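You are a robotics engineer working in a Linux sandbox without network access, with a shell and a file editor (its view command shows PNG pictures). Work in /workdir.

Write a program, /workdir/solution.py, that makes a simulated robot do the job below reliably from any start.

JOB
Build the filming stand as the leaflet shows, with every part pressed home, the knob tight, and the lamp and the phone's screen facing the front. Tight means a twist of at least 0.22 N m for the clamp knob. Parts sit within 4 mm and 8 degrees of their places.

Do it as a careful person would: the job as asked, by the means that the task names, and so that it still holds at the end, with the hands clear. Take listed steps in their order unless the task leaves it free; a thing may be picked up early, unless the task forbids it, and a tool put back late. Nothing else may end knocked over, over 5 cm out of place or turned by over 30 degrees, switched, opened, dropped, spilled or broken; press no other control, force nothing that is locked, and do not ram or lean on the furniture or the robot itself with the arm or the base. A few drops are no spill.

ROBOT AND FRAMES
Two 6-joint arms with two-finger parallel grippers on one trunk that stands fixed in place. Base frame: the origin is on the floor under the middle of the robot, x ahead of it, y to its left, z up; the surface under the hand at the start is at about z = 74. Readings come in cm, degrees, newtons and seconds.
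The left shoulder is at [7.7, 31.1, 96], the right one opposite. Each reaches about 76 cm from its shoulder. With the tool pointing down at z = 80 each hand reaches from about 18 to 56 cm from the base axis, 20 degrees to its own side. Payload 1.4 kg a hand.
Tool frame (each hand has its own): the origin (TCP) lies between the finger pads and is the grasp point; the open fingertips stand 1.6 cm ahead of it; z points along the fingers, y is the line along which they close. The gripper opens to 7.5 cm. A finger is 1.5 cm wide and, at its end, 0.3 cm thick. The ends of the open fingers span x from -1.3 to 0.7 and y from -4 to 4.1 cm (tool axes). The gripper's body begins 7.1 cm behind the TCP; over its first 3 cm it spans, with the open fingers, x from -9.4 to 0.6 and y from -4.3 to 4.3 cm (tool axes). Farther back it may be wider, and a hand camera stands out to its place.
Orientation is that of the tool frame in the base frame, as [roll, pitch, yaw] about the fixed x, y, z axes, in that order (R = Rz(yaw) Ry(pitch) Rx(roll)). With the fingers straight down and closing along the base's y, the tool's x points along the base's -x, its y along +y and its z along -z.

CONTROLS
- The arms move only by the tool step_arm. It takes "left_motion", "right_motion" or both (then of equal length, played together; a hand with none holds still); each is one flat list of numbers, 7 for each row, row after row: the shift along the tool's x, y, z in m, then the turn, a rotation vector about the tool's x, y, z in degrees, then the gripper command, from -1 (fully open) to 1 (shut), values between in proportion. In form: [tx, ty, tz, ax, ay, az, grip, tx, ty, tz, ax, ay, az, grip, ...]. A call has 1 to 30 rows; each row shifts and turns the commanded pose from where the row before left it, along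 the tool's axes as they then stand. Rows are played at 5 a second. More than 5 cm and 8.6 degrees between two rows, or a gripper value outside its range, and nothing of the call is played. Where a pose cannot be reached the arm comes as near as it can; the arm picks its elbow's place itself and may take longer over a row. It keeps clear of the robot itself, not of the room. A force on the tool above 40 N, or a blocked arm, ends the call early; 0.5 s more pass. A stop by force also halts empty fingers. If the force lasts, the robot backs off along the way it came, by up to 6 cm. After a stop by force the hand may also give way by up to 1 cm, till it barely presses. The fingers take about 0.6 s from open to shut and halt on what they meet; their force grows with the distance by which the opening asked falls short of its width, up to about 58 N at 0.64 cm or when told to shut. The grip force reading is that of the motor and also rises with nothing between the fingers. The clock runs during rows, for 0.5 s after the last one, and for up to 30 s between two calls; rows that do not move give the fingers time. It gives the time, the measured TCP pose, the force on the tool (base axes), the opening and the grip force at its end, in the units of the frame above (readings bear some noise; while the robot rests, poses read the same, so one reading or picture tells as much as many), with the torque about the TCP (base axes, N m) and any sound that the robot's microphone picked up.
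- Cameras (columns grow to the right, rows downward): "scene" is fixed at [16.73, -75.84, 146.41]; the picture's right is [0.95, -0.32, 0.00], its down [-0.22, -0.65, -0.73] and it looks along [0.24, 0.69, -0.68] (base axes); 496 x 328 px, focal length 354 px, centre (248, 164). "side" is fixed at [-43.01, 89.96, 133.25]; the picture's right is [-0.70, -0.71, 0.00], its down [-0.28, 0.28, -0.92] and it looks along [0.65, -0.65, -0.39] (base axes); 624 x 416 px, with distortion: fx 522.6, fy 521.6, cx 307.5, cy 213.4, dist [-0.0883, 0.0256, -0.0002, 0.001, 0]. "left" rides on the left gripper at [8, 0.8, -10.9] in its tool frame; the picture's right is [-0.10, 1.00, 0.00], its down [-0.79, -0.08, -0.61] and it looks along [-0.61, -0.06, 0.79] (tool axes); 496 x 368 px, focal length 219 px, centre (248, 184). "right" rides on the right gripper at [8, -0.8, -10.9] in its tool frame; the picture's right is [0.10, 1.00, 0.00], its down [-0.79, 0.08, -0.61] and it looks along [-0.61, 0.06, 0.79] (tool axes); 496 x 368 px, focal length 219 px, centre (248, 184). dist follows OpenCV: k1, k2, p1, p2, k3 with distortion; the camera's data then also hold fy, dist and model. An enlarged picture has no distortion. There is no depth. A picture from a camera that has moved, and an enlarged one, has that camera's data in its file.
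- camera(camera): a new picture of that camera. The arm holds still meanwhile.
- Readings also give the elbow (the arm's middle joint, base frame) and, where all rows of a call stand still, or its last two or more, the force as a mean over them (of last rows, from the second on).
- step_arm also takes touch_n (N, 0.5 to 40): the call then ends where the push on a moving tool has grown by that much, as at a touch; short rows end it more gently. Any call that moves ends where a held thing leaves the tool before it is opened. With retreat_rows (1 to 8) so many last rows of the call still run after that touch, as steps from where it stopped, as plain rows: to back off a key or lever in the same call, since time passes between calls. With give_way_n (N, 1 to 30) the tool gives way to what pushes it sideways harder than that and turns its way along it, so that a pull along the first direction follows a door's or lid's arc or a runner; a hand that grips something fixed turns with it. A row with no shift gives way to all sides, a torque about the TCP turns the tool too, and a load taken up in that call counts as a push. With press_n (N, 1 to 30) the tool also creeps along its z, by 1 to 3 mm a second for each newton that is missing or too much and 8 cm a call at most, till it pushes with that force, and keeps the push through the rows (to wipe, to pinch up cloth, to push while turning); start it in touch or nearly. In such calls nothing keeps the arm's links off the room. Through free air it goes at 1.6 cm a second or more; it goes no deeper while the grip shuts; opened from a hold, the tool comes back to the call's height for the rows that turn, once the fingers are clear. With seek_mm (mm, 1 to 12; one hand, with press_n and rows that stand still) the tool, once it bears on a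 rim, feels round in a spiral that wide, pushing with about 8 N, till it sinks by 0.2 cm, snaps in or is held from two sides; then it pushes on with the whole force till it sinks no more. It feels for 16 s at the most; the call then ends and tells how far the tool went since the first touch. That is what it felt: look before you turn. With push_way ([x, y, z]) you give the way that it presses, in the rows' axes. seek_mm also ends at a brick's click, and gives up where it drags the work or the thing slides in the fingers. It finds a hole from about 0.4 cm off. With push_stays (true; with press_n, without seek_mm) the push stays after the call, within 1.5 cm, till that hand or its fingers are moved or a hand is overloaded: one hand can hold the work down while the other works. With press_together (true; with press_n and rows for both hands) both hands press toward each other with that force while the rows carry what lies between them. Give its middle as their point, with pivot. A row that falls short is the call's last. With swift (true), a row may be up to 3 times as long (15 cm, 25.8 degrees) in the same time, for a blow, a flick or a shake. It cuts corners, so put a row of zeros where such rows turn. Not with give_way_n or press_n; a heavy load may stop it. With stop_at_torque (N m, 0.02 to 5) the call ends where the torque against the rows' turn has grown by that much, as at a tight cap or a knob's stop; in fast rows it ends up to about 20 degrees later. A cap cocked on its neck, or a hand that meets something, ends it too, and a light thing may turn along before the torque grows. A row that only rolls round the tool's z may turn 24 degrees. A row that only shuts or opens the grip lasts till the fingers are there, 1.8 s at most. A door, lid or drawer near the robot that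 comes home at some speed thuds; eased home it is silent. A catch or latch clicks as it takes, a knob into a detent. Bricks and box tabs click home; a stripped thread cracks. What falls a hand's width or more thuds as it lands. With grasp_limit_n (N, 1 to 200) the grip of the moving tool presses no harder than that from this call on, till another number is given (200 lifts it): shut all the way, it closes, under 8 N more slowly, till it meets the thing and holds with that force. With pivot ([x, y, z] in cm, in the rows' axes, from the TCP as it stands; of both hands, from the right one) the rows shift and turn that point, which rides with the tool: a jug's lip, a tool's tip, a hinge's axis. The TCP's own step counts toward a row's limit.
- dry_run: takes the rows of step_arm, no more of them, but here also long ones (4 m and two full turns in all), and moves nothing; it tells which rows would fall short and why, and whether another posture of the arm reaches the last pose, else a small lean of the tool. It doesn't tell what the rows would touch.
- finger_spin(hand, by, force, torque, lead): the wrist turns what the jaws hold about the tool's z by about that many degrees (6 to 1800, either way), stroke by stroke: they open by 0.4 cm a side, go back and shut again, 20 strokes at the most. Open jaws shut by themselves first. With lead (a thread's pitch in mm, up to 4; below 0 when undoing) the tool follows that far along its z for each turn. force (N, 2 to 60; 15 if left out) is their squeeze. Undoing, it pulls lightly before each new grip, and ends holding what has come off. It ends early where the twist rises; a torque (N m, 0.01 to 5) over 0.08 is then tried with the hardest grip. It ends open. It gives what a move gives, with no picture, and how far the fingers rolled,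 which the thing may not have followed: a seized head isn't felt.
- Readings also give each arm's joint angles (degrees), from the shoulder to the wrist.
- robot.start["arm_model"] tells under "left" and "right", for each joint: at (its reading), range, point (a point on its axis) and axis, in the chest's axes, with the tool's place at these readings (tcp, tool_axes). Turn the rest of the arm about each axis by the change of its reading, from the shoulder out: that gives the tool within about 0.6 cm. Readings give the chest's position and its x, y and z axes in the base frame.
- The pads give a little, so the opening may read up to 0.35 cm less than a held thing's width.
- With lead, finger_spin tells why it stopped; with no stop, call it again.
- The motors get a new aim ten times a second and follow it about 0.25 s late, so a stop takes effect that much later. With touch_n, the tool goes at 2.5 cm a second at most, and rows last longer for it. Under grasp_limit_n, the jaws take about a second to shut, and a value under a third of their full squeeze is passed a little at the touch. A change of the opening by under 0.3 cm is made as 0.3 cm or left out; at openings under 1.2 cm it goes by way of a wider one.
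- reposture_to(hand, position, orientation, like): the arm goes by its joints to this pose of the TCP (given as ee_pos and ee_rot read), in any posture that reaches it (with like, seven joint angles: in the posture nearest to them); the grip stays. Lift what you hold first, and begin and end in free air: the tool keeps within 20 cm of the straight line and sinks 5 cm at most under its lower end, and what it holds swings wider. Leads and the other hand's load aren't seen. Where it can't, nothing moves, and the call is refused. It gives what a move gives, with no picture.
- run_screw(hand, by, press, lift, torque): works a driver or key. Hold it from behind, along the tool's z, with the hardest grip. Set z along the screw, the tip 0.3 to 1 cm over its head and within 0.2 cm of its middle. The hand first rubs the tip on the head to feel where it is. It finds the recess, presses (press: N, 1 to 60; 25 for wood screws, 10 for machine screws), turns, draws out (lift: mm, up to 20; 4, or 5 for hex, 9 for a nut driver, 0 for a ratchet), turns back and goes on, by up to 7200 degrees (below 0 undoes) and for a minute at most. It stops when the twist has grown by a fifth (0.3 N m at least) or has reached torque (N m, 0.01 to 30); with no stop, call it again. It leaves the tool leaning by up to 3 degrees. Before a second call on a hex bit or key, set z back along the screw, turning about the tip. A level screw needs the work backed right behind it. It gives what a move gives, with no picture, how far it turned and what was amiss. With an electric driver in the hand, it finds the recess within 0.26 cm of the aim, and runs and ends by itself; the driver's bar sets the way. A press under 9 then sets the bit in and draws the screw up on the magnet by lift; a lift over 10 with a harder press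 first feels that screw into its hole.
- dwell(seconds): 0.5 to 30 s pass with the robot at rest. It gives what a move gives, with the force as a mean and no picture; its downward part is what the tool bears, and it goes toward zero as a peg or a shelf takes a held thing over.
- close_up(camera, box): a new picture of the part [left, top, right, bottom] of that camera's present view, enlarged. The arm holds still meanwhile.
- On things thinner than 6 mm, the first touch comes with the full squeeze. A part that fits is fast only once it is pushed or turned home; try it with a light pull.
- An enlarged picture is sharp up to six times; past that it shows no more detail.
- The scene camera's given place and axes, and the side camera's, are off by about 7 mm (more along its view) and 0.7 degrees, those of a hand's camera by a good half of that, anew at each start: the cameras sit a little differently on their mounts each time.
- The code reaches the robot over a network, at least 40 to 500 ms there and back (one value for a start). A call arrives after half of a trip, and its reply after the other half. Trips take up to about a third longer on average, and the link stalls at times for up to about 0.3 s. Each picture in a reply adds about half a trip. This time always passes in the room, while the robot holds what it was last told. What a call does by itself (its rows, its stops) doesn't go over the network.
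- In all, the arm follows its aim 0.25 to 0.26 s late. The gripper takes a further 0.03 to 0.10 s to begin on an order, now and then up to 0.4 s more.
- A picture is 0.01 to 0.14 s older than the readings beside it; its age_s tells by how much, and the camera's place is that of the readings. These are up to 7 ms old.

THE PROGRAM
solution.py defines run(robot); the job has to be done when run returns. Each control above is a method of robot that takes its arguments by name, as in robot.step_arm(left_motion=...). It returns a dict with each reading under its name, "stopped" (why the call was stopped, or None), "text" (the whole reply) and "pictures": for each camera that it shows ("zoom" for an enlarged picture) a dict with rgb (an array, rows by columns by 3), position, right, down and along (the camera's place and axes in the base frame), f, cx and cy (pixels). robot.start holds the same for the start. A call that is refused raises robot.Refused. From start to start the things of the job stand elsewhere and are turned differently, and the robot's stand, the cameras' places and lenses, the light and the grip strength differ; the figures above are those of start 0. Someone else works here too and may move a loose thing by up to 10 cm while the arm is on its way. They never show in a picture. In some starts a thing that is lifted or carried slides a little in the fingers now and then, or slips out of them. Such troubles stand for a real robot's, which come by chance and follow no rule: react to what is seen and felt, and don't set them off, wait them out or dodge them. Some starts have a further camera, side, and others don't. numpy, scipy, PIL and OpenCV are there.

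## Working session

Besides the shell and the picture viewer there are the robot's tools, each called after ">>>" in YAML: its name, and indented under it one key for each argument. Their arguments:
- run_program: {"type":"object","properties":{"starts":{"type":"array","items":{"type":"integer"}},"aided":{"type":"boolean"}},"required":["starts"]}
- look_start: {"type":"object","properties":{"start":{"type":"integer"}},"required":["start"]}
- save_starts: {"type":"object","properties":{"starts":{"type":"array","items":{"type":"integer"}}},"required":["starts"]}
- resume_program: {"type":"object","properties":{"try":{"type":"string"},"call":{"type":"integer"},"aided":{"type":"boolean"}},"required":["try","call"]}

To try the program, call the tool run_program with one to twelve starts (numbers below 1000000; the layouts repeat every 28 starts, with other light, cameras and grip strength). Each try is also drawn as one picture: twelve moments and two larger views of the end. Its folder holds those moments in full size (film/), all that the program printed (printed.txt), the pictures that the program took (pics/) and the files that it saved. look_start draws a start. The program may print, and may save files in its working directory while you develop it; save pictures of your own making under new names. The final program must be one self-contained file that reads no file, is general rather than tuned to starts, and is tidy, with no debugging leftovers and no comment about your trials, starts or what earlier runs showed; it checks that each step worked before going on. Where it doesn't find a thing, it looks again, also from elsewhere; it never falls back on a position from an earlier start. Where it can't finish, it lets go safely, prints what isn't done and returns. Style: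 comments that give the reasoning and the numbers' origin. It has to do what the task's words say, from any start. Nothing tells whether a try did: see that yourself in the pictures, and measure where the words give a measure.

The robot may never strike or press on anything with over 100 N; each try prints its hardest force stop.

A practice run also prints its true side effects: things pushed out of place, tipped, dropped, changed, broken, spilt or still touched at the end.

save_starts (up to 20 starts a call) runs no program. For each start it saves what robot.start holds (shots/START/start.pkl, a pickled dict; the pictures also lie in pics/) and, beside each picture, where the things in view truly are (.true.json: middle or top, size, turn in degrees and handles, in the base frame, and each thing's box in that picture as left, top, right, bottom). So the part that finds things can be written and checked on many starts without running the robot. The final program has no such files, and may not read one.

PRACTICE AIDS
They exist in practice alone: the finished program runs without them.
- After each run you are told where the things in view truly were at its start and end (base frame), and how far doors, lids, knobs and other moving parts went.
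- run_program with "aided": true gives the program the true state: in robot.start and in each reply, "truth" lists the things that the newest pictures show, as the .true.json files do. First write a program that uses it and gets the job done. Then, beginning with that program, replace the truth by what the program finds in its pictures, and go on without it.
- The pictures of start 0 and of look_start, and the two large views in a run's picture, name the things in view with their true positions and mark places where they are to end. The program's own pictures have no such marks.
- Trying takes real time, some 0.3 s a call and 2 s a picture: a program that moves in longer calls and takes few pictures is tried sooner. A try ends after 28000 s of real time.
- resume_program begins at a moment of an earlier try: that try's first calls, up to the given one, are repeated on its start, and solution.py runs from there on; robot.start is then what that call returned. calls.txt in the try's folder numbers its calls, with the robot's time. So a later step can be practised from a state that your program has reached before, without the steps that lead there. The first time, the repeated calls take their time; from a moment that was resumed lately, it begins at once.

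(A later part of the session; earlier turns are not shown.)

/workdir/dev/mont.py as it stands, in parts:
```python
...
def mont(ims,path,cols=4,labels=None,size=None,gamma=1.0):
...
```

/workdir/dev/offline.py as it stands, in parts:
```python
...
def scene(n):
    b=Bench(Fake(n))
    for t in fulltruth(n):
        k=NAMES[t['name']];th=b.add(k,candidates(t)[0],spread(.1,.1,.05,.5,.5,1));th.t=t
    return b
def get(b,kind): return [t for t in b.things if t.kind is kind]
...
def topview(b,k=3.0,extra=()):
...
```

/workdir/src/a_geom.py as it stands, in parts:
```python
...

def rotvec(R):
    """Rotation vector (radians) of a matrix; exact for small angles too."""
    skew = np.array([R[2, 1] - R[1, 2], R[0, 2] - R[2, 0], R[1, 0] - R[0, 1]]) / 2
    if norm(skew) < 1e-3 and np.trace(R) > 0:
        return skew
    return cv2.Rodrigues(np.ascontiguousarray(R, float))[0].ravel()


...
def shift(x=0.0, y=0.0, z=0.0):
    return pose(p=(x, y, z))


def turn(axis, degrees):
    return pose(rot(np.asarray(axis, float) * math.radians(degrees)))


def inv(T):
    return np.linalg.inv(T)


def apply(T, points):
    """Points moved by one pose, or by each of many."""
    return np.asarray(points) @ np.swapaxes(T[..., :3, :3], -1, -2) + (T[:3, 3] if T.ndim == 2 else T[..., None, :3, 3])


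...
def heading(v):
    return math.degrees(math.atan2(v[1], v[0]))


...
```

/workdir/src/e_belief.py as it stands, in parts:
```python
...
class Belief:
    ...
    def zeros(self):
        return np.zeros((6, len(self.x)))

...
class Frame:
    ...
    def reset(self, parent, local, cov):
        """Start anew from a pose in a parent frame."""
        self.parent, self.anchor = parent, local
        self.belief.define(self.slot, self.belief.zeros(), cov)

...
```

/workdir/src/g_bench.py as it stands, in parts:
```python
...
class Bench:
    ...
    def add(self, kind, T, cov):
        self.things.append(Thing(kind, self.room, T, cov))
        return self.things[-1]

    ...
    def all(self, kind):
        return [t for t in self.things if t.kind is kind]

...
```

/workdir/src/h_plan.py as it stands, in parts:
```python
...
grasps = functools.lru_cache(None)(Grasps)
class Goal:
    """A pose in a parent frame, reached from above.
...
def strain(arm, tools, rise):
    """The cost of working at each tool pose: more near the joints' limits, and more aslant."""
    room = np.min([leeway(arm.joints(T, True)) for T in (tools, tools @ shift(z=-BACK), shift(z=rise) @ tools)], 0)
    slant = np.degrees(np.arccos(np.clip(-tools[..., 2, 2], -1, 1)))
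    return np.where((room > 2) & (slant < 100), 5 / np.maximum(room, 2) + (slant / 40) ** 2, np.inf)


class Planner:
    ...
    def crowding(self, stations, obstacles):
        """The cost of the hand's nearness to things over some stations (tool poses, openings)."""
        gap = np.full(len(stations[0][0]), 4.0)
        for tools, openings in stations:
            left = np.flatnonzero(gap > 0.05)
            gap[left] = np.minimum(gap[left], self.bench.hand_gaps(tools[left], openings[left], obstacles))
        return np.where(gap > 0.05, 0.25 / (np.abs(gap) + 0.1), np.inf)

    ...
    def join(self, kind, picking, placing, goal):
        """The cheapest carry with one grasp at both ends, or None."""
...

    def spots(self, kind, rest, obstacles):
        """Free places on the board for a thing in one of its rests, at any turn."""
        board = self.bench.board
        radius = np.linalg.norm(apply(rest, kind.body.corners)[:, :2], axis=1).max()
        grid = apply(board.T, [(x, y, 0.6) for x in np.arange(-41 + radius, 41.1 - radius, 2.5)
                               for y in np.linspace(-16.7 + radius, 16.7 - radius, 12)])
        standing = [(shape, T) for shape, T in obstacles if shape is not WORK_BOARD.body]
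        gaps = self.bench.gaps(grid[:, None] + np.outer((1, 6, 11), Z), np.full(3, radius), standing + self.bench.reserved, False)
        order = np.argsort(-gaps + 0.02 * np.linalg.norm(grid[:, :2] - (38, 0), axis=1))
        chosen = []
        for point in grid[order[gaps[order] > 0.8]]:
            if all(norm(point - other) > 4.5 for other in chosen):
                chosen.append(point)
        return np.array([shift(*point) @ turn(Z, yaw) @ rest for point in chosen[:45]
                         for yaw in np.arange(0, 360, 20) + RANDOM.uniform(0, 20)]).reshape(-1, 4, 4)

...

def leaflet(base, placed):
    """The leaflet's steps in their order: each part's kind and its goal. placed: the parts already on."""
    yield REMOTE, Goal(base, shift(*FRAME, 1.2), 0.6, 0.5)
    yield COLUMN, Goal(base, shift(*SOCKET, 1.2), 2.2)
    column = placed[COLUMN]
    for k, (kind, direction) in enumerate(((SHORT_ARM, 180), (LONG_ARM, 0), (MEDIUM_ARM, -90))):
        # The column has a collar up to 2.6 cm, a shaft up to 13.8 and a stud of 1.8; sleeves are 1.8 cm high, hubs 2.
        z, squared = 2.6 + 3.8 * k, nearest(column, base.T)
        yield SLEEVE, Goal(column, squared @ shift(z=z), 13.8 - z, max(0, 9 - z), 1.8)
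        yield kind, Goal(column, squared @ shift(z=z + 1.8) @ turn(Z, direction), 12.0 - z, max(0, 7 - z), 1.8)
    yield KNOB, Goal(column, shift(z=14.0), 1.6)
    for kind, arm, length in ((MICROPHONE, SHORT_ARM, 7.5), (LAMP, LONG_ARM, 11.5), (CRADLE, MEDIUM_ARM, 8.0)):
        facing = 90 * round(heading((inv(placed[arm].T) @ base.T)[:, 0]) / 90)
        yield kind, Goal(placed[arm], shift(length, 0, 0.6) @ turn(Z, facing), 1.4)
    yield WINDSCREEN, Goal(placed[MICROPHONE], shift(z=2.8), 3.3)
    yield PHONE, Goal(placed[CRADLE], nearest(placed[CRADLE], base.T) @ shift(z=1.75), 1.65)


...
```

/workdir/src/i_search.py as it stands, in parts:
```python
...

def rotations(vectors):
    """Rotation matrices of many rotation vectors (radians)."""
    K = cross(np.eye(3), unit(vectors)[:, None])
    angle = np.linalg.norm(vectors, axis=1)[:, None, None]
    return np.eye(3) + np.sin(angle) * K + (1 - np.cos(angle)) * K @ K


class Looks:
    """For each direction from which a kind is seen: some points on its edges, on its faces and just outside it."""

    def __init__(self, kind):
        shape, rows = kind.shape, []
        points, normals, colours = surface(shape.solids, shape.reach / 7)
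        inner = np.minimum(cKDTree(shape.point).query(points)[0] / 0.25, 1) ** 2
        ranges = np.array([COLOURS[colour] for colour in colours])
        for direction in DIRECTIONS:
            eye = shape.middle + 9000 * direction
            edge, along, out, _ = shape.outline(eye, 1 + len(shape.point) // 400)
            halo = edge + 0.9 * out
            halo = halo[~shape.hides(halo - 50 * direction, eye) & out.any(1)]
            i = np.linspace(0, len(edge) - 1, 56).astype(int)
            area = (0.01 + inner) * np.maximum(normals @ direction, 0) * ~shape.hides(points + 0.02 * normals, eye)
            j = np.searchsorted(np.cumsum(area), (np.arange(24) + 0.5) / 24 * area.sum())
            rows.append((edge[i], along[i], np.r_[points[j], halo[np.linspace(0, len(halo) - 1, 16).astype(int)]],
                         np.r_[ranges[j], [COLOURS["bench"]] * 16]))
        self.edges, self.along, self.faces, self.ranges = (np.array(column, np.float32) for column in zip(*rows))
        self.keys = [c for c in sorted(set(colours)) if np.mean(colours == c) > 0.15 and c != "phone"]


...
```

```bash
cd /workdir && cat dev/harness.py dev/exp.py dev/gt.py dev/dbg.py dev/mont.py dev/simjob.py lg py
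```

```text
from offline import *
import traceback
LOG=open('log.txt','w')
def log(*a): print(*a,file=LOG,flush=True)
DEG=np.array([1,1,1,57.3,57.3,57.3])
class Proxy:
    def __init__(s,r): s._r=r;s.start=r.start;s.Refused=r.Refused;s.n=0;s.last=r.start;s.truth=r.start.get('truth');s.verbose=False
    def __getattr__(s,name):
        f=getattr(s._r,name)
        def call(**k):
            s.n+=1
            try: r=f(**k)
            except s.Refused as e: log('  REFUSED',name,str(e)[:300]);raise
            if r.get('truth'): s.truth=r['truth']
            if 't' in r: s.last=r
            known=('t','stopped','text','pictures','truth','chest position','chest axes')
            extra={a:b for a,b in r.items() if a not in known and not any(a.endswith(e) for e in('_ee_pos','_ee_rot','_ft_force','_ft_torque','_width','_gripper_force','_joint angles','_elbow','_mean force',"z of",'of its own'))}
            if r.get('stopped') or extra or s.verbose: log(f'  [{s.n} t={r.get("t")}]',name,{a:b for a,b in k.items() if 'motion' not in a},'stopped:',r.get('stopped'),extra)
            return r
        return call
def from_truth(bench,n):
    T=fulltruth(n%28);things={}
    for t in T:
        k=NAMES[t['name']];C=candidates(t)
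        th=bench.add(k,C[0],spread(.1,.1,.05,.5,.5,1));th.cands=C;th.truthname=t['name']
    return bench.things
def disambiguate(bench,th,view):
    if len(th.cands)==1: return
    view.camera=view.eye.T
    others=[(t.kind.shape,t.T) for t in bench.things if t is not th and t.kind is not WORK_BOARD]
    F=[fit([view],[(th.kind.shape,np.eye(4))],C,spread(.5,.5,.3,2,2,3),others) for C in th.cands]
    i=int(np.argmax([f.support for f in F]));log('  cands',th.name,[round(f.support,2) for f in F])
    th.reset(bench.room,th.cands[i],spread(.1,.1,.1,1,1,2))
    if F[i].support>.4: th.cands=[th.cands[i]]
def truth_of(robot,th):
    c=[t for t in robot.truth or [] if NAMES.get(t['name']) is th.kind]
    if not c: return None
    t=min(c,key=lambda t:norm(t['centre']-th.middle))
    return f"true {t['centre']} yaw {t['yaw']} tilt {t['tilt']} est-true {th.middle-t['centre']}"
COUNT=[0]
def patch():
    obs=Bench.observe
    def observe(self,view,thing,*a,**k):
        T0=thing.T;f=obs(self,view,thing,*a,**k)
        if not hasattr(view,'img'): view.img=None;COUNT[0]+=1;view.no=COUNT[0]
        view.camera=view.eye.T
        view.img=draw(view,[(thing.kind.shape,thing.T if f.support>=.35 else f.T)],[(t.kind.shape,t.T) for t in self.things if t is not thing and t.kind is not WORK_BOARD],img=view.img)
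        cv2.imwrite(f'o{view.no:03d}.jpg',view.img[...,::-1])
        log(f'  o{view.no} [{self.robot.n}] {thing.name} sup {f.support:.2f} n {f.count} d {between(T0,f.T)*DEG}',truth_of(self.robot,thing) or '')
        return f
    Bench.observe=observe
    st=Arm.settle
    def settle(self,T,point,allowed,*a,**k):
        e0=lever(point-self.T[:3,3])@between(self.T,T);n=self.robot.n;r=st(self,T,point,allowed,*a,**k)
        log(f'  settle {self.robot.n-n} calls: {e0*DEG} -> {lever(point-self.T[:3,3])@between(self.T,T)*DEG}');return r
    Arm.settle=settle
import os,json,d_parts
KINDS={k.name:k for k in vars(d_parts).values() if isinstance(k,Kind)}
def save(obj,robot,tag=''):
    class Pk(pickle.Pickler):
        def persistent_id(s,o):
            if isinstance(o,Kind): return ('kind',o.name)
            if isinstance(o,Proxy): return ('robot',0)
    with open(f'cp{robot.n}.pkl','wb') as f: Pk(f).dump((obj,robot.n,robot.truth,robot.last,COUNT[0]))
    log('CHECKPOINT',robot.n,tag)
def resumed(robot):
    """state saved by an earlier try, if this is a resumed one"""
    if 'arm_model' in robot.start: return None
    folder,n=open('/workdir/resume.txt').read().split();robot=Proxy(robot)
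    class Un(pickle.Unpickler):
        def persistent_load(s,p): return KINDS[p[1]] if p[0]=='kind' else robot
    obj,robot.n,robot.truth,robot.last,COUNT[0]=Un(open(f'/workdir/runs/{folder}/cp{n}.pkl','rb')).load();patch()
    return robot,obj
from harness import *
def corners(th): return apply(th.T,th.kind.shape.corners)
def look(b,arm,*things,points=None,margin=1.0):
    v=b.picture(arm.side,np.vstack([corners(t) for t in things]) if points is None else points,margin)
    for t in things:
        if len(getattr(t,'cands',[0]))>1: disambiguate(b,t,v)
    return [b.observe(v,t) for t in things]
def start(robot,n):
    robot=Proxy(robot);patch();b=Bench(robot);from_truth(b,n)
    for a in b.arms.values():
        f=b.calibrate_eye(a);log('eye',a.side,round(f.support,2),b.belief.x[a.eye.slot]*DEG)
    for a in b.arms.values(): b.park(a)
    return robot,b
def get(b,kind): return [t for t in b.things if t.kind is kind]
def view_pose(b,arm,p,far=22):
    d=p-foot(arm.side);best=None
    for tilt in (0,10,20,30,40):
        T=shift(*p)@turn(Z,heading(d))@turn(Y,180-tilt);cam=arm.mount
        T=T@shift(*-apply(cam,[0,-2,far]))
        if leeway(arm.joints(T))>3: return T
def pick(b,th,plan,lift=3):
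    arm=plan.arm;b.park(b.other(arm));arm.opening=plan.opening
    log('PICK',th.name,arm.side,'cost',round(plan.cost,2),'grasp',plan.grasp[:3,3],plan.grasp[:3,2],'short',plan.short,'q',arm.joints(th.T@plan.grasp),'t',b.robot.last['t'])
    b.go(arm,th.T@plan.grasp@shift(z=-BACK))
    look(b,arm,th)
    T=th.T@plan.grasp;R=turned(T)
    arm.line(T@shift(z=-2));arm.settle(T@shift(z=-2),T[:3,3],R@spread(.2,.15,.4,2,2,2)@R.T)
    arm.line(T,.3);arm.settle(T,T[:3,3],R@spread(.15,.12,.12,2,2,2)@R.T)
    arm.grip(0,th.kind.squeeze);log('  width',arm.width,'want',plan.width,'force',arm.reply[arm.side+'_gripper_force'])
    th.hand_to(arm);L=th.local
    want=inv(plan.grasp);axis=L[:3,:3]@want[1,:3];mid=apply(L,apply(plan.grasp,[0,0,PAD]))
    th.reset(arm,shift(y=-mid[1])@about(mid,swing(axis,Y))@L,spread(.15,.05,.15,1,2,1));arm.load=th
    f0=arm.reply[arm.side+'_ft_force']
    arm.line(shift(z=lift)@arm.T,.3);log('  lifted',arm.T[:3,3]-T[:3,3],f0,arm.reply[arm.side+'_ft_force'])
    look(b,arm,th);log('  in hand',between(want,th.local)*DEG)
def hover(b,th,plan,goal,targets,mouth,gap=.4):
    """mouth: height above the seat at which it meets its mate"""
    arm=plan.arm
    def tool(z): return shift(z=z)@goal.T@plan.symmetry@inv(th.local)
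    log('PLACE',th.name,'q',arm.joints(tool(0)),'t',b.robot.last['t'])
    b.go(arm,tool(goal.rise+.5))
    v=b.picture(arm.side)
    for t in targets: b.observe(v,t)
    arm.settle(tool(goal.rise),goal.T[:3,3]+goal.rise*Z,spread(.2,.2,.4,2,2,2));arm.line(tool(mouth+1.0),.2)
    p=(shift(z=mouth)@goal.T)[:3,3]
    look(b,arm,th,*targets,points=p+np.array([[0,0,2.5],[0,0,-1.5]]),margin=2.5)
    arm.line(tool(mouth+gap),.2)
    arm.settle(tool(mouth+gap),p,spread(.05,.05,.2,1,1,1))
    look(b,arm,th,*targets,points=p+np.array([[0,0,2.5],[0,0,-1.5]]),margin=2.5)
    arm.settle(tool(mouth+gap),p,spread(.05,.05,.2,1,1,1))
    return tool
def state(b,th,goal,plan,tag):
    arm=plan.arm
    log(' ',tag,'off',between(goal.T@plan.symmetry,th.T)*DEG,'F',arm.reply[arm.side+'_ft_force'],'lag',None if arm.aim is None else arm.aim-arm.q,'t',b.robot.last['t'])
def seek(arm,press,mm=None,n=3):
    k={'seek_mm':mm} if mm else {}
    arm.play([arm.rest(arm.q)]*n,press_n=press,push_way=(-arm.T[2,:3]).tolist(),**k)
def release(b,th,plan,parent):
    arm=plan.arm;th.hand_to(parent);arm.load=None
    arm.grip(plan.width+1.0);th.loosen(spread(.1,.1,.1,1,1,1))
    arm.line(arm.T@shift(z=-BACK));look(b,arm,th)

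def put(b,th,plan):
    arm=plan.arm
    def tool(z): return shift(z=z)@plan.T@inv(th.local)
    b.go(arm,tool(2));arm.line(tool(-.2),.15);log('  put',between(plan.T,th.T)*DEG);release(b,th,plan,b.room)
def fetch(b,pl,th,goal):
    while True:
        plan=pl.carry(th,goal);pick(b,th,plan)
        if plan.goal is goal: return plan
        put(b,th,plan)
from dimfit import *
from parts0 import P,fingers
from tl import truth
from k0 import readpose
S={n:Shape(f(p),0.12 if n not in('work board',) else .5) for n,(f,p) in P.items()}
def tpose(t,flip=0):
    T=pose(p=t['centre'])@turn(Z,t['yaw'])
    if flip<2: T=T@turn(X,t['tilt']*(1-2*flip))
    else: T=T@turn(Z,0)@turn(Y,t['tilt']*(5-2*flip))
    if t['name']=='medium stand arm': T=T@turn(Z,-90)
    if t['name']=='short stand arm': T=T@turn(Z,180)
    return T@pose(p=-S[t['name']].middle)
def fulltruth(s):
    T=truth(s);names=[t['name'] for t in T];ph=[t for t in T if t['name']=='phone'][0]
    F=pose(p=ph['centre'][:2]+[0])@turn(Z,ph['yaw']+180)
    for n,off,z in(('phone block',(0,-2),75.7),('parts block',(-1,-17),75.7),('work board',(-6,16),74.3)):
        if n not in names: T.append(dict(name=n,centre=list(apply(F,[*off,z])),yaw=ph['yaw']+90,tilt=0))
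    return T
cov_m=spread(.4,.3,.5,.3,.3,.3)
def mount(view,h,w):
    C=camintool(h);v=View(view,C)
    f=fit([v],[(Shape(fingers(w)),np.eye(4))],np.eye(4),cov_m)
    return inv(f.T)@C
def covers(M,w):
    return [(Shape(fingers(w+0)+box(10.4,max(8.8,w+5),-9.5,-5.6,'black',(-4.3,0))+box(6,6,-20,-9,'black',(-4.4,0)),1),inv(M))]
def localise(pic,cam,cv,items,cov):
    """true camera pose"""
    v=View(pic,cam,cv);piv=pose(p=apply(cam,[0,-4,20]))
    f=fit([v],[(s,inv(piv)@T) for s,T in items],piv,cov,rounds=4)
    D=f.T@inv(piv)
    return inv(D)@cam,f
import sys; sys.path[:0]=['/workdir/src','/workdir/dev']
from b_vision import *
from mont import mont
import pickle,time
np.set_printoptions(precision=2,suppress=True,linewidth=200)
def campose(p):
    R=np.array([p['right'],p['down'],p['along']]).T;u,_,v=np.linalg.svd(R)
    return pose(u@v,p['position'])
def draw(view,items,others=(),k=1,img=None,col=None,gamma=0.7):
    im=cv2.resize((255*(view.rgb/255.)**gamma).astype(np.uint8),None,fx=k,fy=k,interpolation=cv2.INTER_CUBIC) if img is None else img
    if not len(items): return im
    e=Edges(view,list(items),others,6,4)
    if e.count:
        w,_=match(e.offset,e.strength,np.zeros(e.count),np.full(e.count,1.5))
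        for p,ww in zip(e.pixels,w):
            q=np.round((p+.5)*k-.5).astype(int)
            cv2.circle(im,tuple(map(int,q)),1,col or ((0,255,0) if ww>.3 else (255,0,255)),-1)
    return im
import cv2,numpy as np
def mont(ims,path,cols=4,labels=None,size=None,gamma=1.0):
    out=[]
    for k,i in enumerate(ims):
        i=i.copy()
        if size: i=cv2.resize(i,size,interpolation=cv2.INTER_AREA if size[0]<i.shape[1] else cv2.INTER_CUBIC)
        if gamma!=1: i=(255*(i/255.)**gamma).astype(np.uint8)
        i=np.ascontiguousarray(i[...,::-1])
        if labels: cv2.putText(i,str(labels[k]),(3,14),0,0.5,(0,255,255),1)
        out.append(i)
    while len(out)%cols: out.append(out[0]*0)
    cv2.imwrite(path,np.vstack([np.hstack(out[i:i+cols]) for i in range(0,len(out),cols)]))
from offline import *
sl=lambda T:round(math.degrees(math.acos(-T[2,2])))
def why(b,pl,th,goal):
    o=b.obstacles(th);f=lambda c:np.isfinite(c).sum(1)
    return 'reach',f(pl.reach(th.kind,th.T,2.5,[],slice(None))),'pick alone',f(pl.picking(th.kind,th.T,[(b.board.kind.body,b.board.T)])[0]),'pick',f(pl.picking(th.kind,th.T,o)[0]),'place',f(pl.placing(th.kind,goal,o)[0])
def run(n,site=None):
    b=scene(n);pl=Planner(b);base=get(b,BASE)[0];placed={};done=[]
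    for kind,goal in leaflet(base,placed):
        th=[t for t in get(b,kind) if t not in done][0]
        for k in range(3):
            t0=time.time();p=pl.carry(th,goal)
            if not p: print(f'  {kind.name:15} NONE at {th.middle[:2]} up {th.T[:3,2]} {time.time()-t0:.1f}s',why(b,pl,th,goal));break
            print(f'  {kind.name:15} {"->" if p.goal is goal else "via"} {p.arm.side:5} cost {p.cost:.1f} slant {sl(th.T@p.grasp)} {sl(p.T@p.grasp)} short {p.short:.1f} at {th.middle[:2].round()} to {p.T[:2,3].round()} {time.time()-t0:.1f}s')
            if p.goal is goal: break
            th.reset(b.room,p.T,np.eye(6))
        th.reset(goal.parent,goal.local,np.eye(6));placed[kind]=th;done.append(th)
if __name__=='__main__':
    for n in sys.argv[1:]: print(n);run(int(n))
#!/bin/bash
cd /workdir; d=$(ls -d runs/* | grep "${2:-start}" | tail -1); echo $d; grep -v "${3:-zzzz}" $d/log.txt | tail -n ${1:-80} | cut -c1-${4:-260}
#!/bin/bash
cd /workdir; OMP_NUM_THREADS=1 OPENBLAS_NUM_THREADS=1 PYTHONPATH=$PYTHONPATH:/workdir/dev:/workdir/src:/workdir exec python3 "$@"
```

View /workdir/start0/pics/000_scene.png

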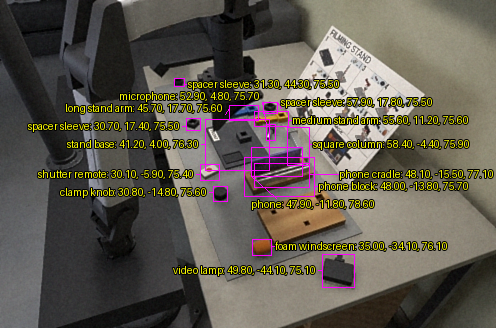

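```bash
cd /workdir && cat dev/sites2.py && cat > dev/tv.py <<'E'
from offline import *
ims=[];lab=[]
for n in range(28):
    b=scene(n);ims.append(topview(b,2.4));T=get(b,BASE)[0].T;lab.append(f'{n} {T[0,3]:.0f},{T[1,3]:.0f} {heading(T[:,0]):.0f}')
mont(ims,'v/a.png',5,lab)
E
./py dev/tv.py
```

```text
from offline import *
sets=pickle.load(open('dev/sets.pkl','rb'))
sets=[s for i,s in enumerate(sets) if i not in(0,4)]
def strain(side,tools,rise):
    room=np.min([leeway(inverse(T,side)) for T in (tools,tools@shift(z=-3),shift(z=rise)@tools)],0)
    slant=np.degrees(np.arccos(np.clip(-tools[...,2,2],-1,1)))
    return np.where(room>2,5/np.maximum(room,1.5)+(slant/40)**2,99)
print([s[0] for s in sets])
for edge in (17.5,23.5,28.5,33.5):
    R=[]
    for yaw in range(0,360,15):
        Rz=turn(Z,yaw);ext=apply(Rz,BASE.body.corners)[:,0].min()
        for dx in (-1.5,2,6,10,14):
            for y in (-18,-12,-6,0,6,12,18):
                T=shift(edge+dx-ext,y,BOARD)@Rz
                if T[0,3]>48: continue
                c=np.array([[(cs+strain(side,T@tools,rise)).min() for side in SIDES] for _,tools,cs,rise in sets])
                R.append((np.minimum(c.min(1),20).sum()+.1*np.minimum(c.max(1),10).sum(),T[0,3],y,yaw,c))
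    R.sort(key=lambda r:r[0]);print('edge',edge)
    seen=set()
    for r in R:
        if r[3] in seen: continue
        seen.add(r[3])
        if len(seen)<=7 or r[3]==270: print(f'{r[0]:.0f} x{r[1]:.0f} y{r[2]} yaw{r[3]}',' '.join('/'.join('-' if v>50 else f'{v:.0f}' for v in p) for p in r[4]))
```

View /workdir/v/a.png

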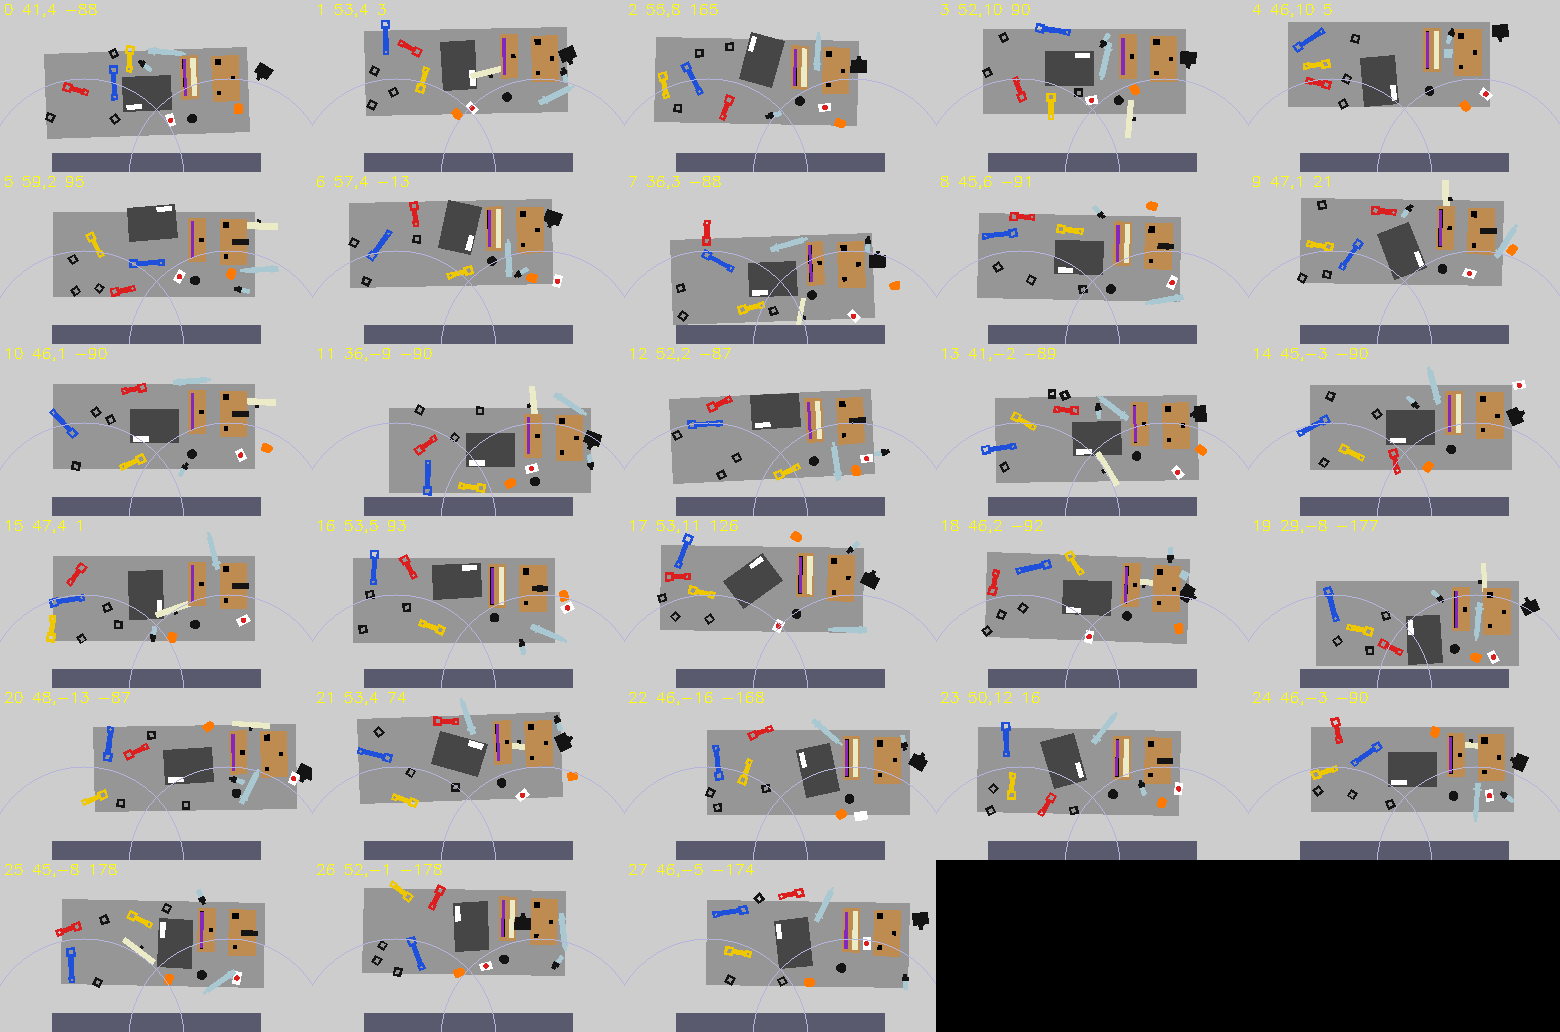

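```bash
cd /workdir && python3 - <<'E'
import re
p='src/h_plan.py';s=open(p).read()
a=s.index('    def spots(self');b=s.index('def leaflet(')
new='''    def spots(self, kind, obstacles):
        """Poses in which a thing can be put down on the board, and their costs: more where it is cramped."""
        board, count = self.bench.board.T, 2500
        poses = np.tile(board, (count, 1, 1))
        poses[:, :3, :3] = rotations(np.outer(RANDOM.uniform(0, 2 * math.pi, count), Z))
        poses[:, :3, 3] = apply(board, np.c_[RANDOM.uniform((-42, -17.5), (42, 17.5), (count, 2)), np.full(count, BOARD - TABLE)])
        poses = poses @ np.array(kind.steady)[RANDOM.integers(len(kind.steady), size=count)]
        poses = poses[(np.abs(apply(inv(board) @ poses, kind.body.corners)[..., :2]) < (42, 17.5)).all((1, 2))]
        standing = [(shape, T) for shape, T in obstacles if shape is not WORK_BOARD.body] + self.bench.reserved
        probes = kind.probes[:60]
        gaps = self.bench.gaps(apply(poses, probes), np.zeros(len(probes)), standing, False)
        return poses[gaps > 1.2], 2 / gaps[gaps > 1.2] - 0.5

    def by_way_of_spot(self, thing, picking, onward, obstacles):
        """The best first carry to a free spot. onward: by arm and grasp, what the rest costs from there."""
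        kind, G = thing.kind, grasps(thing.kind)
        poses, cramped = self.spots(kind, obstacles)
        total, among = cramped.copy(), []
        for costs in (picking[0], onward):
            least = np.full(len(poses), np.inf)
            for rest in kind.steady:
                level = self.crowding([(shift(z=TABLE) @ rest @ G.poses, np.minimum(G.widths + 1.1, WIDEST))], [])
                alike = poses[:, 2, :3] @ rest[2, :3] > 0.99
                for arm, cost in zip(self.arms, costs + level):
                    order = np.argsort(cost)[:np.isfinite(cost).sum()]
                    for i in np.r_[order[:6], order[6::1 + len(order) // 10]]:
                        least[alike] = np.minimum(least[alike], cost[i] + strain(arm, poses[alike] @ G.poses[i], 2.5))
                        among.append(i)
            total += least
        best, among = None, np.unique(among)
        for count, k in enumerate(np.argsort(total)[:min(120, np.isfinite(total).sum())]):
            if best and (count > 12 or total[k] > best.cost):
                break
            goal = Goal(self.bench.room, poses[k])
            plan = self.join(kind, picking, self.placing(kind, goal, obstacles, among), goal)
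            if plan:
                plan.cost += cramped[k] + (self.picking(kind, goal.T, obstacles + self.bench.reserved, among)[0] + onward).min()
                best = plan if plan.cost < (best.cost if best else np.inf) else best
        return best

    def aside(self, thing):
        """A carry to any free spot from which the thing can be taken up again."""
        obstacles = self.bench.obstacles(thing)
        picking = self.picking(thing.kind, thing.T, obstacles)
        return self.by_way_of_spot(thing, picking, np.zeros_like(picking[0]), obstacles)

    def carry(self, thing, goal):
        """The next carry toward a goal: straight there, or first to a spot from where that goes better."""
        kind, obstacles = thing.kind, self.bench.obstacles(thing)
        picking, placing = self.picking(kind, thing.T, obstacles), self.placing(kind, goal, obstacles)
        plan = self.join(kind, picking, placing, goal)
        onward = placing[0][:, grasps(kind).twins].min(1)
        # A second carry is worth it only where it saves more than the cost of an awkward one.
        if kind.steady and (plan is None or plan.cost > onward.min() + 6):
            detour = self.by_way_of_spot(thing, picking, onward, obstacles)
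            plan = detour if detour and (plan is None or detour.cost + 1 < plan.cost) else plan
        return plan


'''
s=s[:a]+new+s[b:];open(p,'w').write(s)
p='src/i_search.py';s=open(p).read()
a=s.index('def rotations(');b=s.index('class Looks')
rot=s[a:b];s=s[:a]+s[b:];open(p,'w').write(s)
p='src/a_geom.py';s=open(p).read()
s=s.replace('def rotvec(R):',rot+'def rotvec(R):');open(p,'w').write(s)
E
cat > dev/sites3.py <<'E'
from offline import *
# for an empty board: which parts in which rests can be carried directly / by a spot, per site
def stand(b,T):
    b.things=[b.board];base=b.add(BASE,T,np.eye(6)*.01);return base
b=scene(8);pl=Planner(b)
for x,y,yaw in eval(sys.argv[1]):
    b.board.reset(b.room,shift(x+7,0,TABLE)@turn(Z,-90),np.eye(6)*.01)
    base=stand(b,shift(x,y,BOARD)@turn(Z,yaw));placed={};o=[]
    for kind,goal in leaflet(base,placed):
        G=grasps(kind);c,sh=pl.placing(kind,goal,b.obstacles());on=c[:,G.twins].min(1)
        r=[]
        for rest in kind.rests[:2] if kind in(LAMP,) else kind.rests[:1]:
            lv=pl.crowding([(shift(z=TABLE)@rest@G.poses,np.minimum(G.widths+1.1,WIDEST))],[])+np.where((rest@G.poses)[:,2,2]<-.5,(np.degrees(np.arccos(-(rest@G.poses)[:,2,2].clip(-1,1)))/40)**2,np.inf)
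            r.append('/'.join('-' if v>50 else f'{v:.0f}' for v in (on+(lv if kind is not PHONE else 0)+G.costs).min(1)))
        o.append(kind.name[:4]+' '+','.join(r))
        th=b.add(kind,goal.T,np.eye(6)*.01);th.reset(goal.parent,goal.local,np.eye(6)*.01);placed[kind]=th
    print(x,y,yaw,*o,flush=True)
E
./py dev/sites3.py "[(x,y,a) for x in (33,38,43) for y in (9,14,19) for a in (-15,0,15)]"
```

```text
33 9 -15 shut -/- colu -/- slee -/- shor -/- slee -/- long -/- slee -/- medi -/- clam -/- micr -/- lamp -/-,-/- crad -/- wind -/- phon 0/1
33 9 0 shut -/- colu -/- slee -/- shor -/- slee -/- long -/- slee -/- medi -/- clam -/- micr -/- lamp -/-,-/- crad -/- wind -/- phon 1/1
33 9 15 shut -/- colu -/- slee -/- shor -/- slee -/- long -/- slee -/- medi -/- clam -/- micr -/- lamp -/-,-/- crad -/- wind -/- phon 1/1
33 14 -15 shut -/- colu -/- slee -/- shor -/- slee -/- long -/- slee -/- medi -/- clam -/- micr -/- lamp -/-,-/- crad -/- wind -/- phon 0/2
33 14 0 shut -/- colu -/- slee -/- shor -/- slee -/- long -/- slee -/- medi -/- clam -/- micr -/- lamp -/-,-/- crad -/- wind -/- phon 0/1
33 14 15 shut -/- colu -/- slee -/- shor -/- slee -/- long -/- slee -/- medi -/- clam -/- micr -/- lamp -/-,-/- crad -/- wind -/- phon 1/1
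33 19 -15 shut -/- colu -/- slee -/- shor -/- slee -/- long -/- slee -/- medi -/- clam -/- micr -/- lamp -/-,-/- crad -/- wind -/- phon 0/-
33 19 0 shut -/- colu -/- slee -/- shor -/- slee -/- long -/- slee -/- medi -/- clam -/- micr -/- lamp -/-,-/- crad -/- wind -/- phon 0/1
33 19 15 shut -/- colu -/- slee -/- shor -/- slee -/- long -/- slee -/- medi -/- clam -/- micr -/- lamp -/-,-/- crad -/- wind -/- phon 0/1
38 9 -15 shut -/- colu -/- slee -/- shor -/- slee -/- long -/- slee -/- medi -/- clam -/- micr -/- lamp -/-,-/- crad -/- wind -/- phon 1/1
38 9 0 shut -/- colu -/- slee -/- shor -/- slee -/- long -/- slee -/- medi -/- clam -/- micr -/- lamp -/-,-/- crad -/- wind -/- phon 1/1
38 9 15 shut -/- colu -/- slee -/- shor -/- slee -/- long -/- slee -/- medi -/- clam -/- micr -/- lamp -/-,-/- crad -/- wind -/- phon 1/1
38 14 -15 shut -/- colu -/- slee -/- shor -/- slee -/- long -/- slee -/- medi -/- clam -/- micr -/- lamp -/-,-/- crad -/- wind -/- phon 0/2
38 14 0 shut -/- colu -/- slee -/- shor -/- slee -/- long -/- slee -/- medi -/- clam -/- micr -/- lamp -/-,-/- crad -/- wind -/- phon 1/1
38 14 15 shut -/- colu -/- slee -/- shor -/- slee -/- long -/- slee -/- medi -/- clam -/- micr -/- lamp -/-,-/- crad -/- wind -/- phon 1/1
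38 19 -15 shut -/- colu -/- slee -/- shor -/- slee -/- long -/- slee -/- medi -/- clam -/- micr -/- lamp -/-,-/- crad -/- wind -/- phon 0/-
38 19 0 shut -/- colu -/- slee -/- shor -/- slee -/- long -/- slee -/- medi -/- clam -/- micr -/- lamp -/-,-/- crad -/- wind -/- phon 0/-
38 19 15 shut -/- colu -/- slee -/- shor -/- slee -/- long -/- slee -/- medi -/- clam -/- micr -/- lamp -/-,-/- crad -/- wind -/- phon 1/1
43 9 -15 shut -/- colu -/- slee -/- shor -/- slee -/- long -/- slee -/- medi -/- clam -/- micr -/- lamp -/-,-/- crad -/- wind -/- phon 1/1
43 9 0 shut -/- colu -/- slee -/- shor -/- slee -/- long -/- slee -/- medi -/- clam -/- micr -/- lamp -/-,-/- crad -/- wind -/- phon 1/1
43 9 15 shut -/- colu -/- slee -/- shor -/- slee -/- long -/- slee -/- medi -/- clam -/- micr -/- lamp -/-,-/- crad -/- wind -/- phon 1/1
43 14 -15 shut -/- colu -/- slee -/- shor -/- slee -/- long -/- slee -/- medi -/- clam -/- micr -/- lamp -/-,-/- crad -/- wind -/- phon 1/-
43 14 0 shut -/- colu -/- slee -/- shor -/- slee -/- long -/- slee -/- medi -/- clam -/- micr -/- lamp -/-,-/- crad -/- wind -/- phon 1/1
43 14 15 shut -/- colu -/- slee -/- shor -/- slee -/- long -/- slee -/- medi -/- clam -/- micr -/- lamp -/-,-/- crad -/- wind -/- phon 1/1
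43 19 -15 shut -/- colu -/- slee -/- shor -/- slee -/- long -/- slee -/- medi -/- clam -/- micr -/- lamp -/-,-/- crad -/- wind -/- phon 0/-
43 19 0 shut -/- colu -/- slee -/- shor -/- slee -/- long -/- slee -/- medi -/- clam -/- micr -/- lamp -/-,-/- crad -/- wind -/- phon 1/-
43 19 15 shut -/- colu -/- slee -/- shor -/- slee -/- long -/- slee -/- medi -/- clam -/- micr -/- lamp -/-,-/- crad -/- wind -/- phon 1/-
```

```bash
cd /workdir && sed -i 's/shift(z=TABLE) @ rest @ G.poses/shift(60, 0, TABLE) @ rest @ G.poses/' src/h_plan.py && sed -i 's/shift(z=TABLE)@rest/shift(60,0,TABLE)@rest/' dev/sites3.py && sed -i "s/print(x,y,yaw,\*o,flush=True)/print(x,y,yaw,*[e.split()[1] if (x,y,yaw)!=eval(sys.argv[1])[0] else e for e in o],flush=True)/" dev/sites3.py && ./py dev/sites3.py "[(x,y,a) for x in (33,38,43) for y in (8,13,18) for a in (-20,0,20)]"
```

```text
33 8 -20 shut 1/2 colu 4/4 slee 2/3 shor 4/3 slee 2/3 long 1/3 slee 1/2 medi 1/2 clam 1/2 micr 5/5 lamp -/5,5/- crad -/- wind 1/1 phon 0/1
33 8 0 1/2 4/4 2/3 4/3 2/3 1/2 1/2 1/2 1/2 5/5 -/5,5/- -/8 1/1 1/1
33 8 20 1/2 4/4 2/6 2/5 2/3 1/2 1/2 1/2 1/2 -/5 -/5,5/- -/- 1/1 1/1
33 13 -20 1/2 4/4 2/6 4/- 2/3 1/- 1/3 1/2 1/2 5/5 -/5,-/- -/- 1/1 0/-
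33 13 0 1/2 4/4 2/3 4/2 2/3 1/2 1/3 1/2 1/2 5/5 -/5,5/- -/8 1/1 1/1
33 13 20 1/2 4/4 3/6 3/5 2/3 1/2 1/3 1/3 1/3 -/5 -/5,5/- -/9 1/1 1/1
33 18 -20 1/2 4/4 2/6 4/- 2/3 1/- 1/3 1/3 1/3 5/5 -/5,-/- -/- 1/2 0/-
33 18 0 1/2 4/4 2/7 3/5 2/4 1/5 1/4 1/3 1/3 5/5 -/5,5/- -/8 1/2 0/1
33 18 20 1/3 4/4 3/7 3/7 2/4 1/4 1/4 1/4 1/3 -/5 -/6,5/- -/8 1/1 1/1
38 8 -20 1/2 4/4 2/3 4/3 2/3 1/3 1/3 1/2 1/2 5/5 -/5,-/- -/- 1/1 1/1
38 8 0 2/2 4/4 2/6 4/4 2/3 1/3 1/3 1/2 1/2 5/5 -/5,5/- -/8 1/1 1/1
38 8 20 2/2 4/4 3/3 3/4 2/3 1/2 1/3 1/3 1/2 5/5 -/6,5/- -/- 1/1 1/1
38 13 -20 1/2 4/4 2/6 4/- 2/3 1/- 1/3 1/3 1/3 5/5 -/5,-/- -/- 1/2 0/-
38 13 0 1/2 4/4 2/6 4/5 2/3 1/4 1/3 1/3 1/3 5/5 -/5,5/- -/8 1/1 1/1
38 13 20 1/3 4/4 6/6 4/4 2/3 1/3 1/3 1/4 1/3 5/5 -/6,5/- -/9 1/1 1/1
38 18 -20 1/2 4/4 2/7 4/- 2/4 1/- 1/4 1/4 1/4 5/5 -/5,-/- -/9 1/2 0/-
38 18 0 1/3 4/4 2/7 4/- 2/4 1/- 1/4 1/4 1/4 5/5 -/5,5/- -/8 1/2 0/2
38 18 20 1/4 4/4 3/7 4/5 2/5 1/4 1/5 1/8 1/4 5/5 -/-,5/- -/8 1/2 1/1
43 8 -20 2/2 4/4 2/6 4/5 2/3 1/5 2/3 1/3 1/3 5/5 -/5,-/- -/8 1/1 1/1
43 8 0 2/3 4/4 2/6 4/5 2/4 1/3 2/4 1/3 1/3 5/5 -/5,5/- -/8 1/1 1/1
43 8 20 2/3 4/4 6/3 4/4 2/3 1/3 2/3 1/3 1/3 5/5 -/9,5/- -/- 1/1 1/1
43 13 -20 1/2 4/4 2/7 4/- 2/4 1/- 1/4 1/4 1/4 5/5 -/5,-/- -/8 1/2 1/-
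43 13 0 2/3 4/4 2/7 4/6 2/4 1/- 1/4 1/4 1/4 5/5 -/6,5/- -/8 1/2 1/1
43 13 20 2/4 4/4 6/4 4/5 2/4 1/4 1/4 1/4 1/3 5/5 -/-,5/- -/9 1/1 1/1
43 18 -20 1/3 4/4 2/8 4/- 2/5 1/- 1/5 1/5 1/4 5/5 -/5,-/- -/8 1/3 0/-
43 18 0 1/5 4/4 2/- 4/- 2/- 1/- 1/- 1/6 1/5 5/5 -/6,-/- -/8 1/2 1/-
43 18 20 2/5 4/4 3/- 4/6 2/- 1/- 1/- 1/- 1/4 5/5 -/-,5/- -/8 1/2 1/2
```

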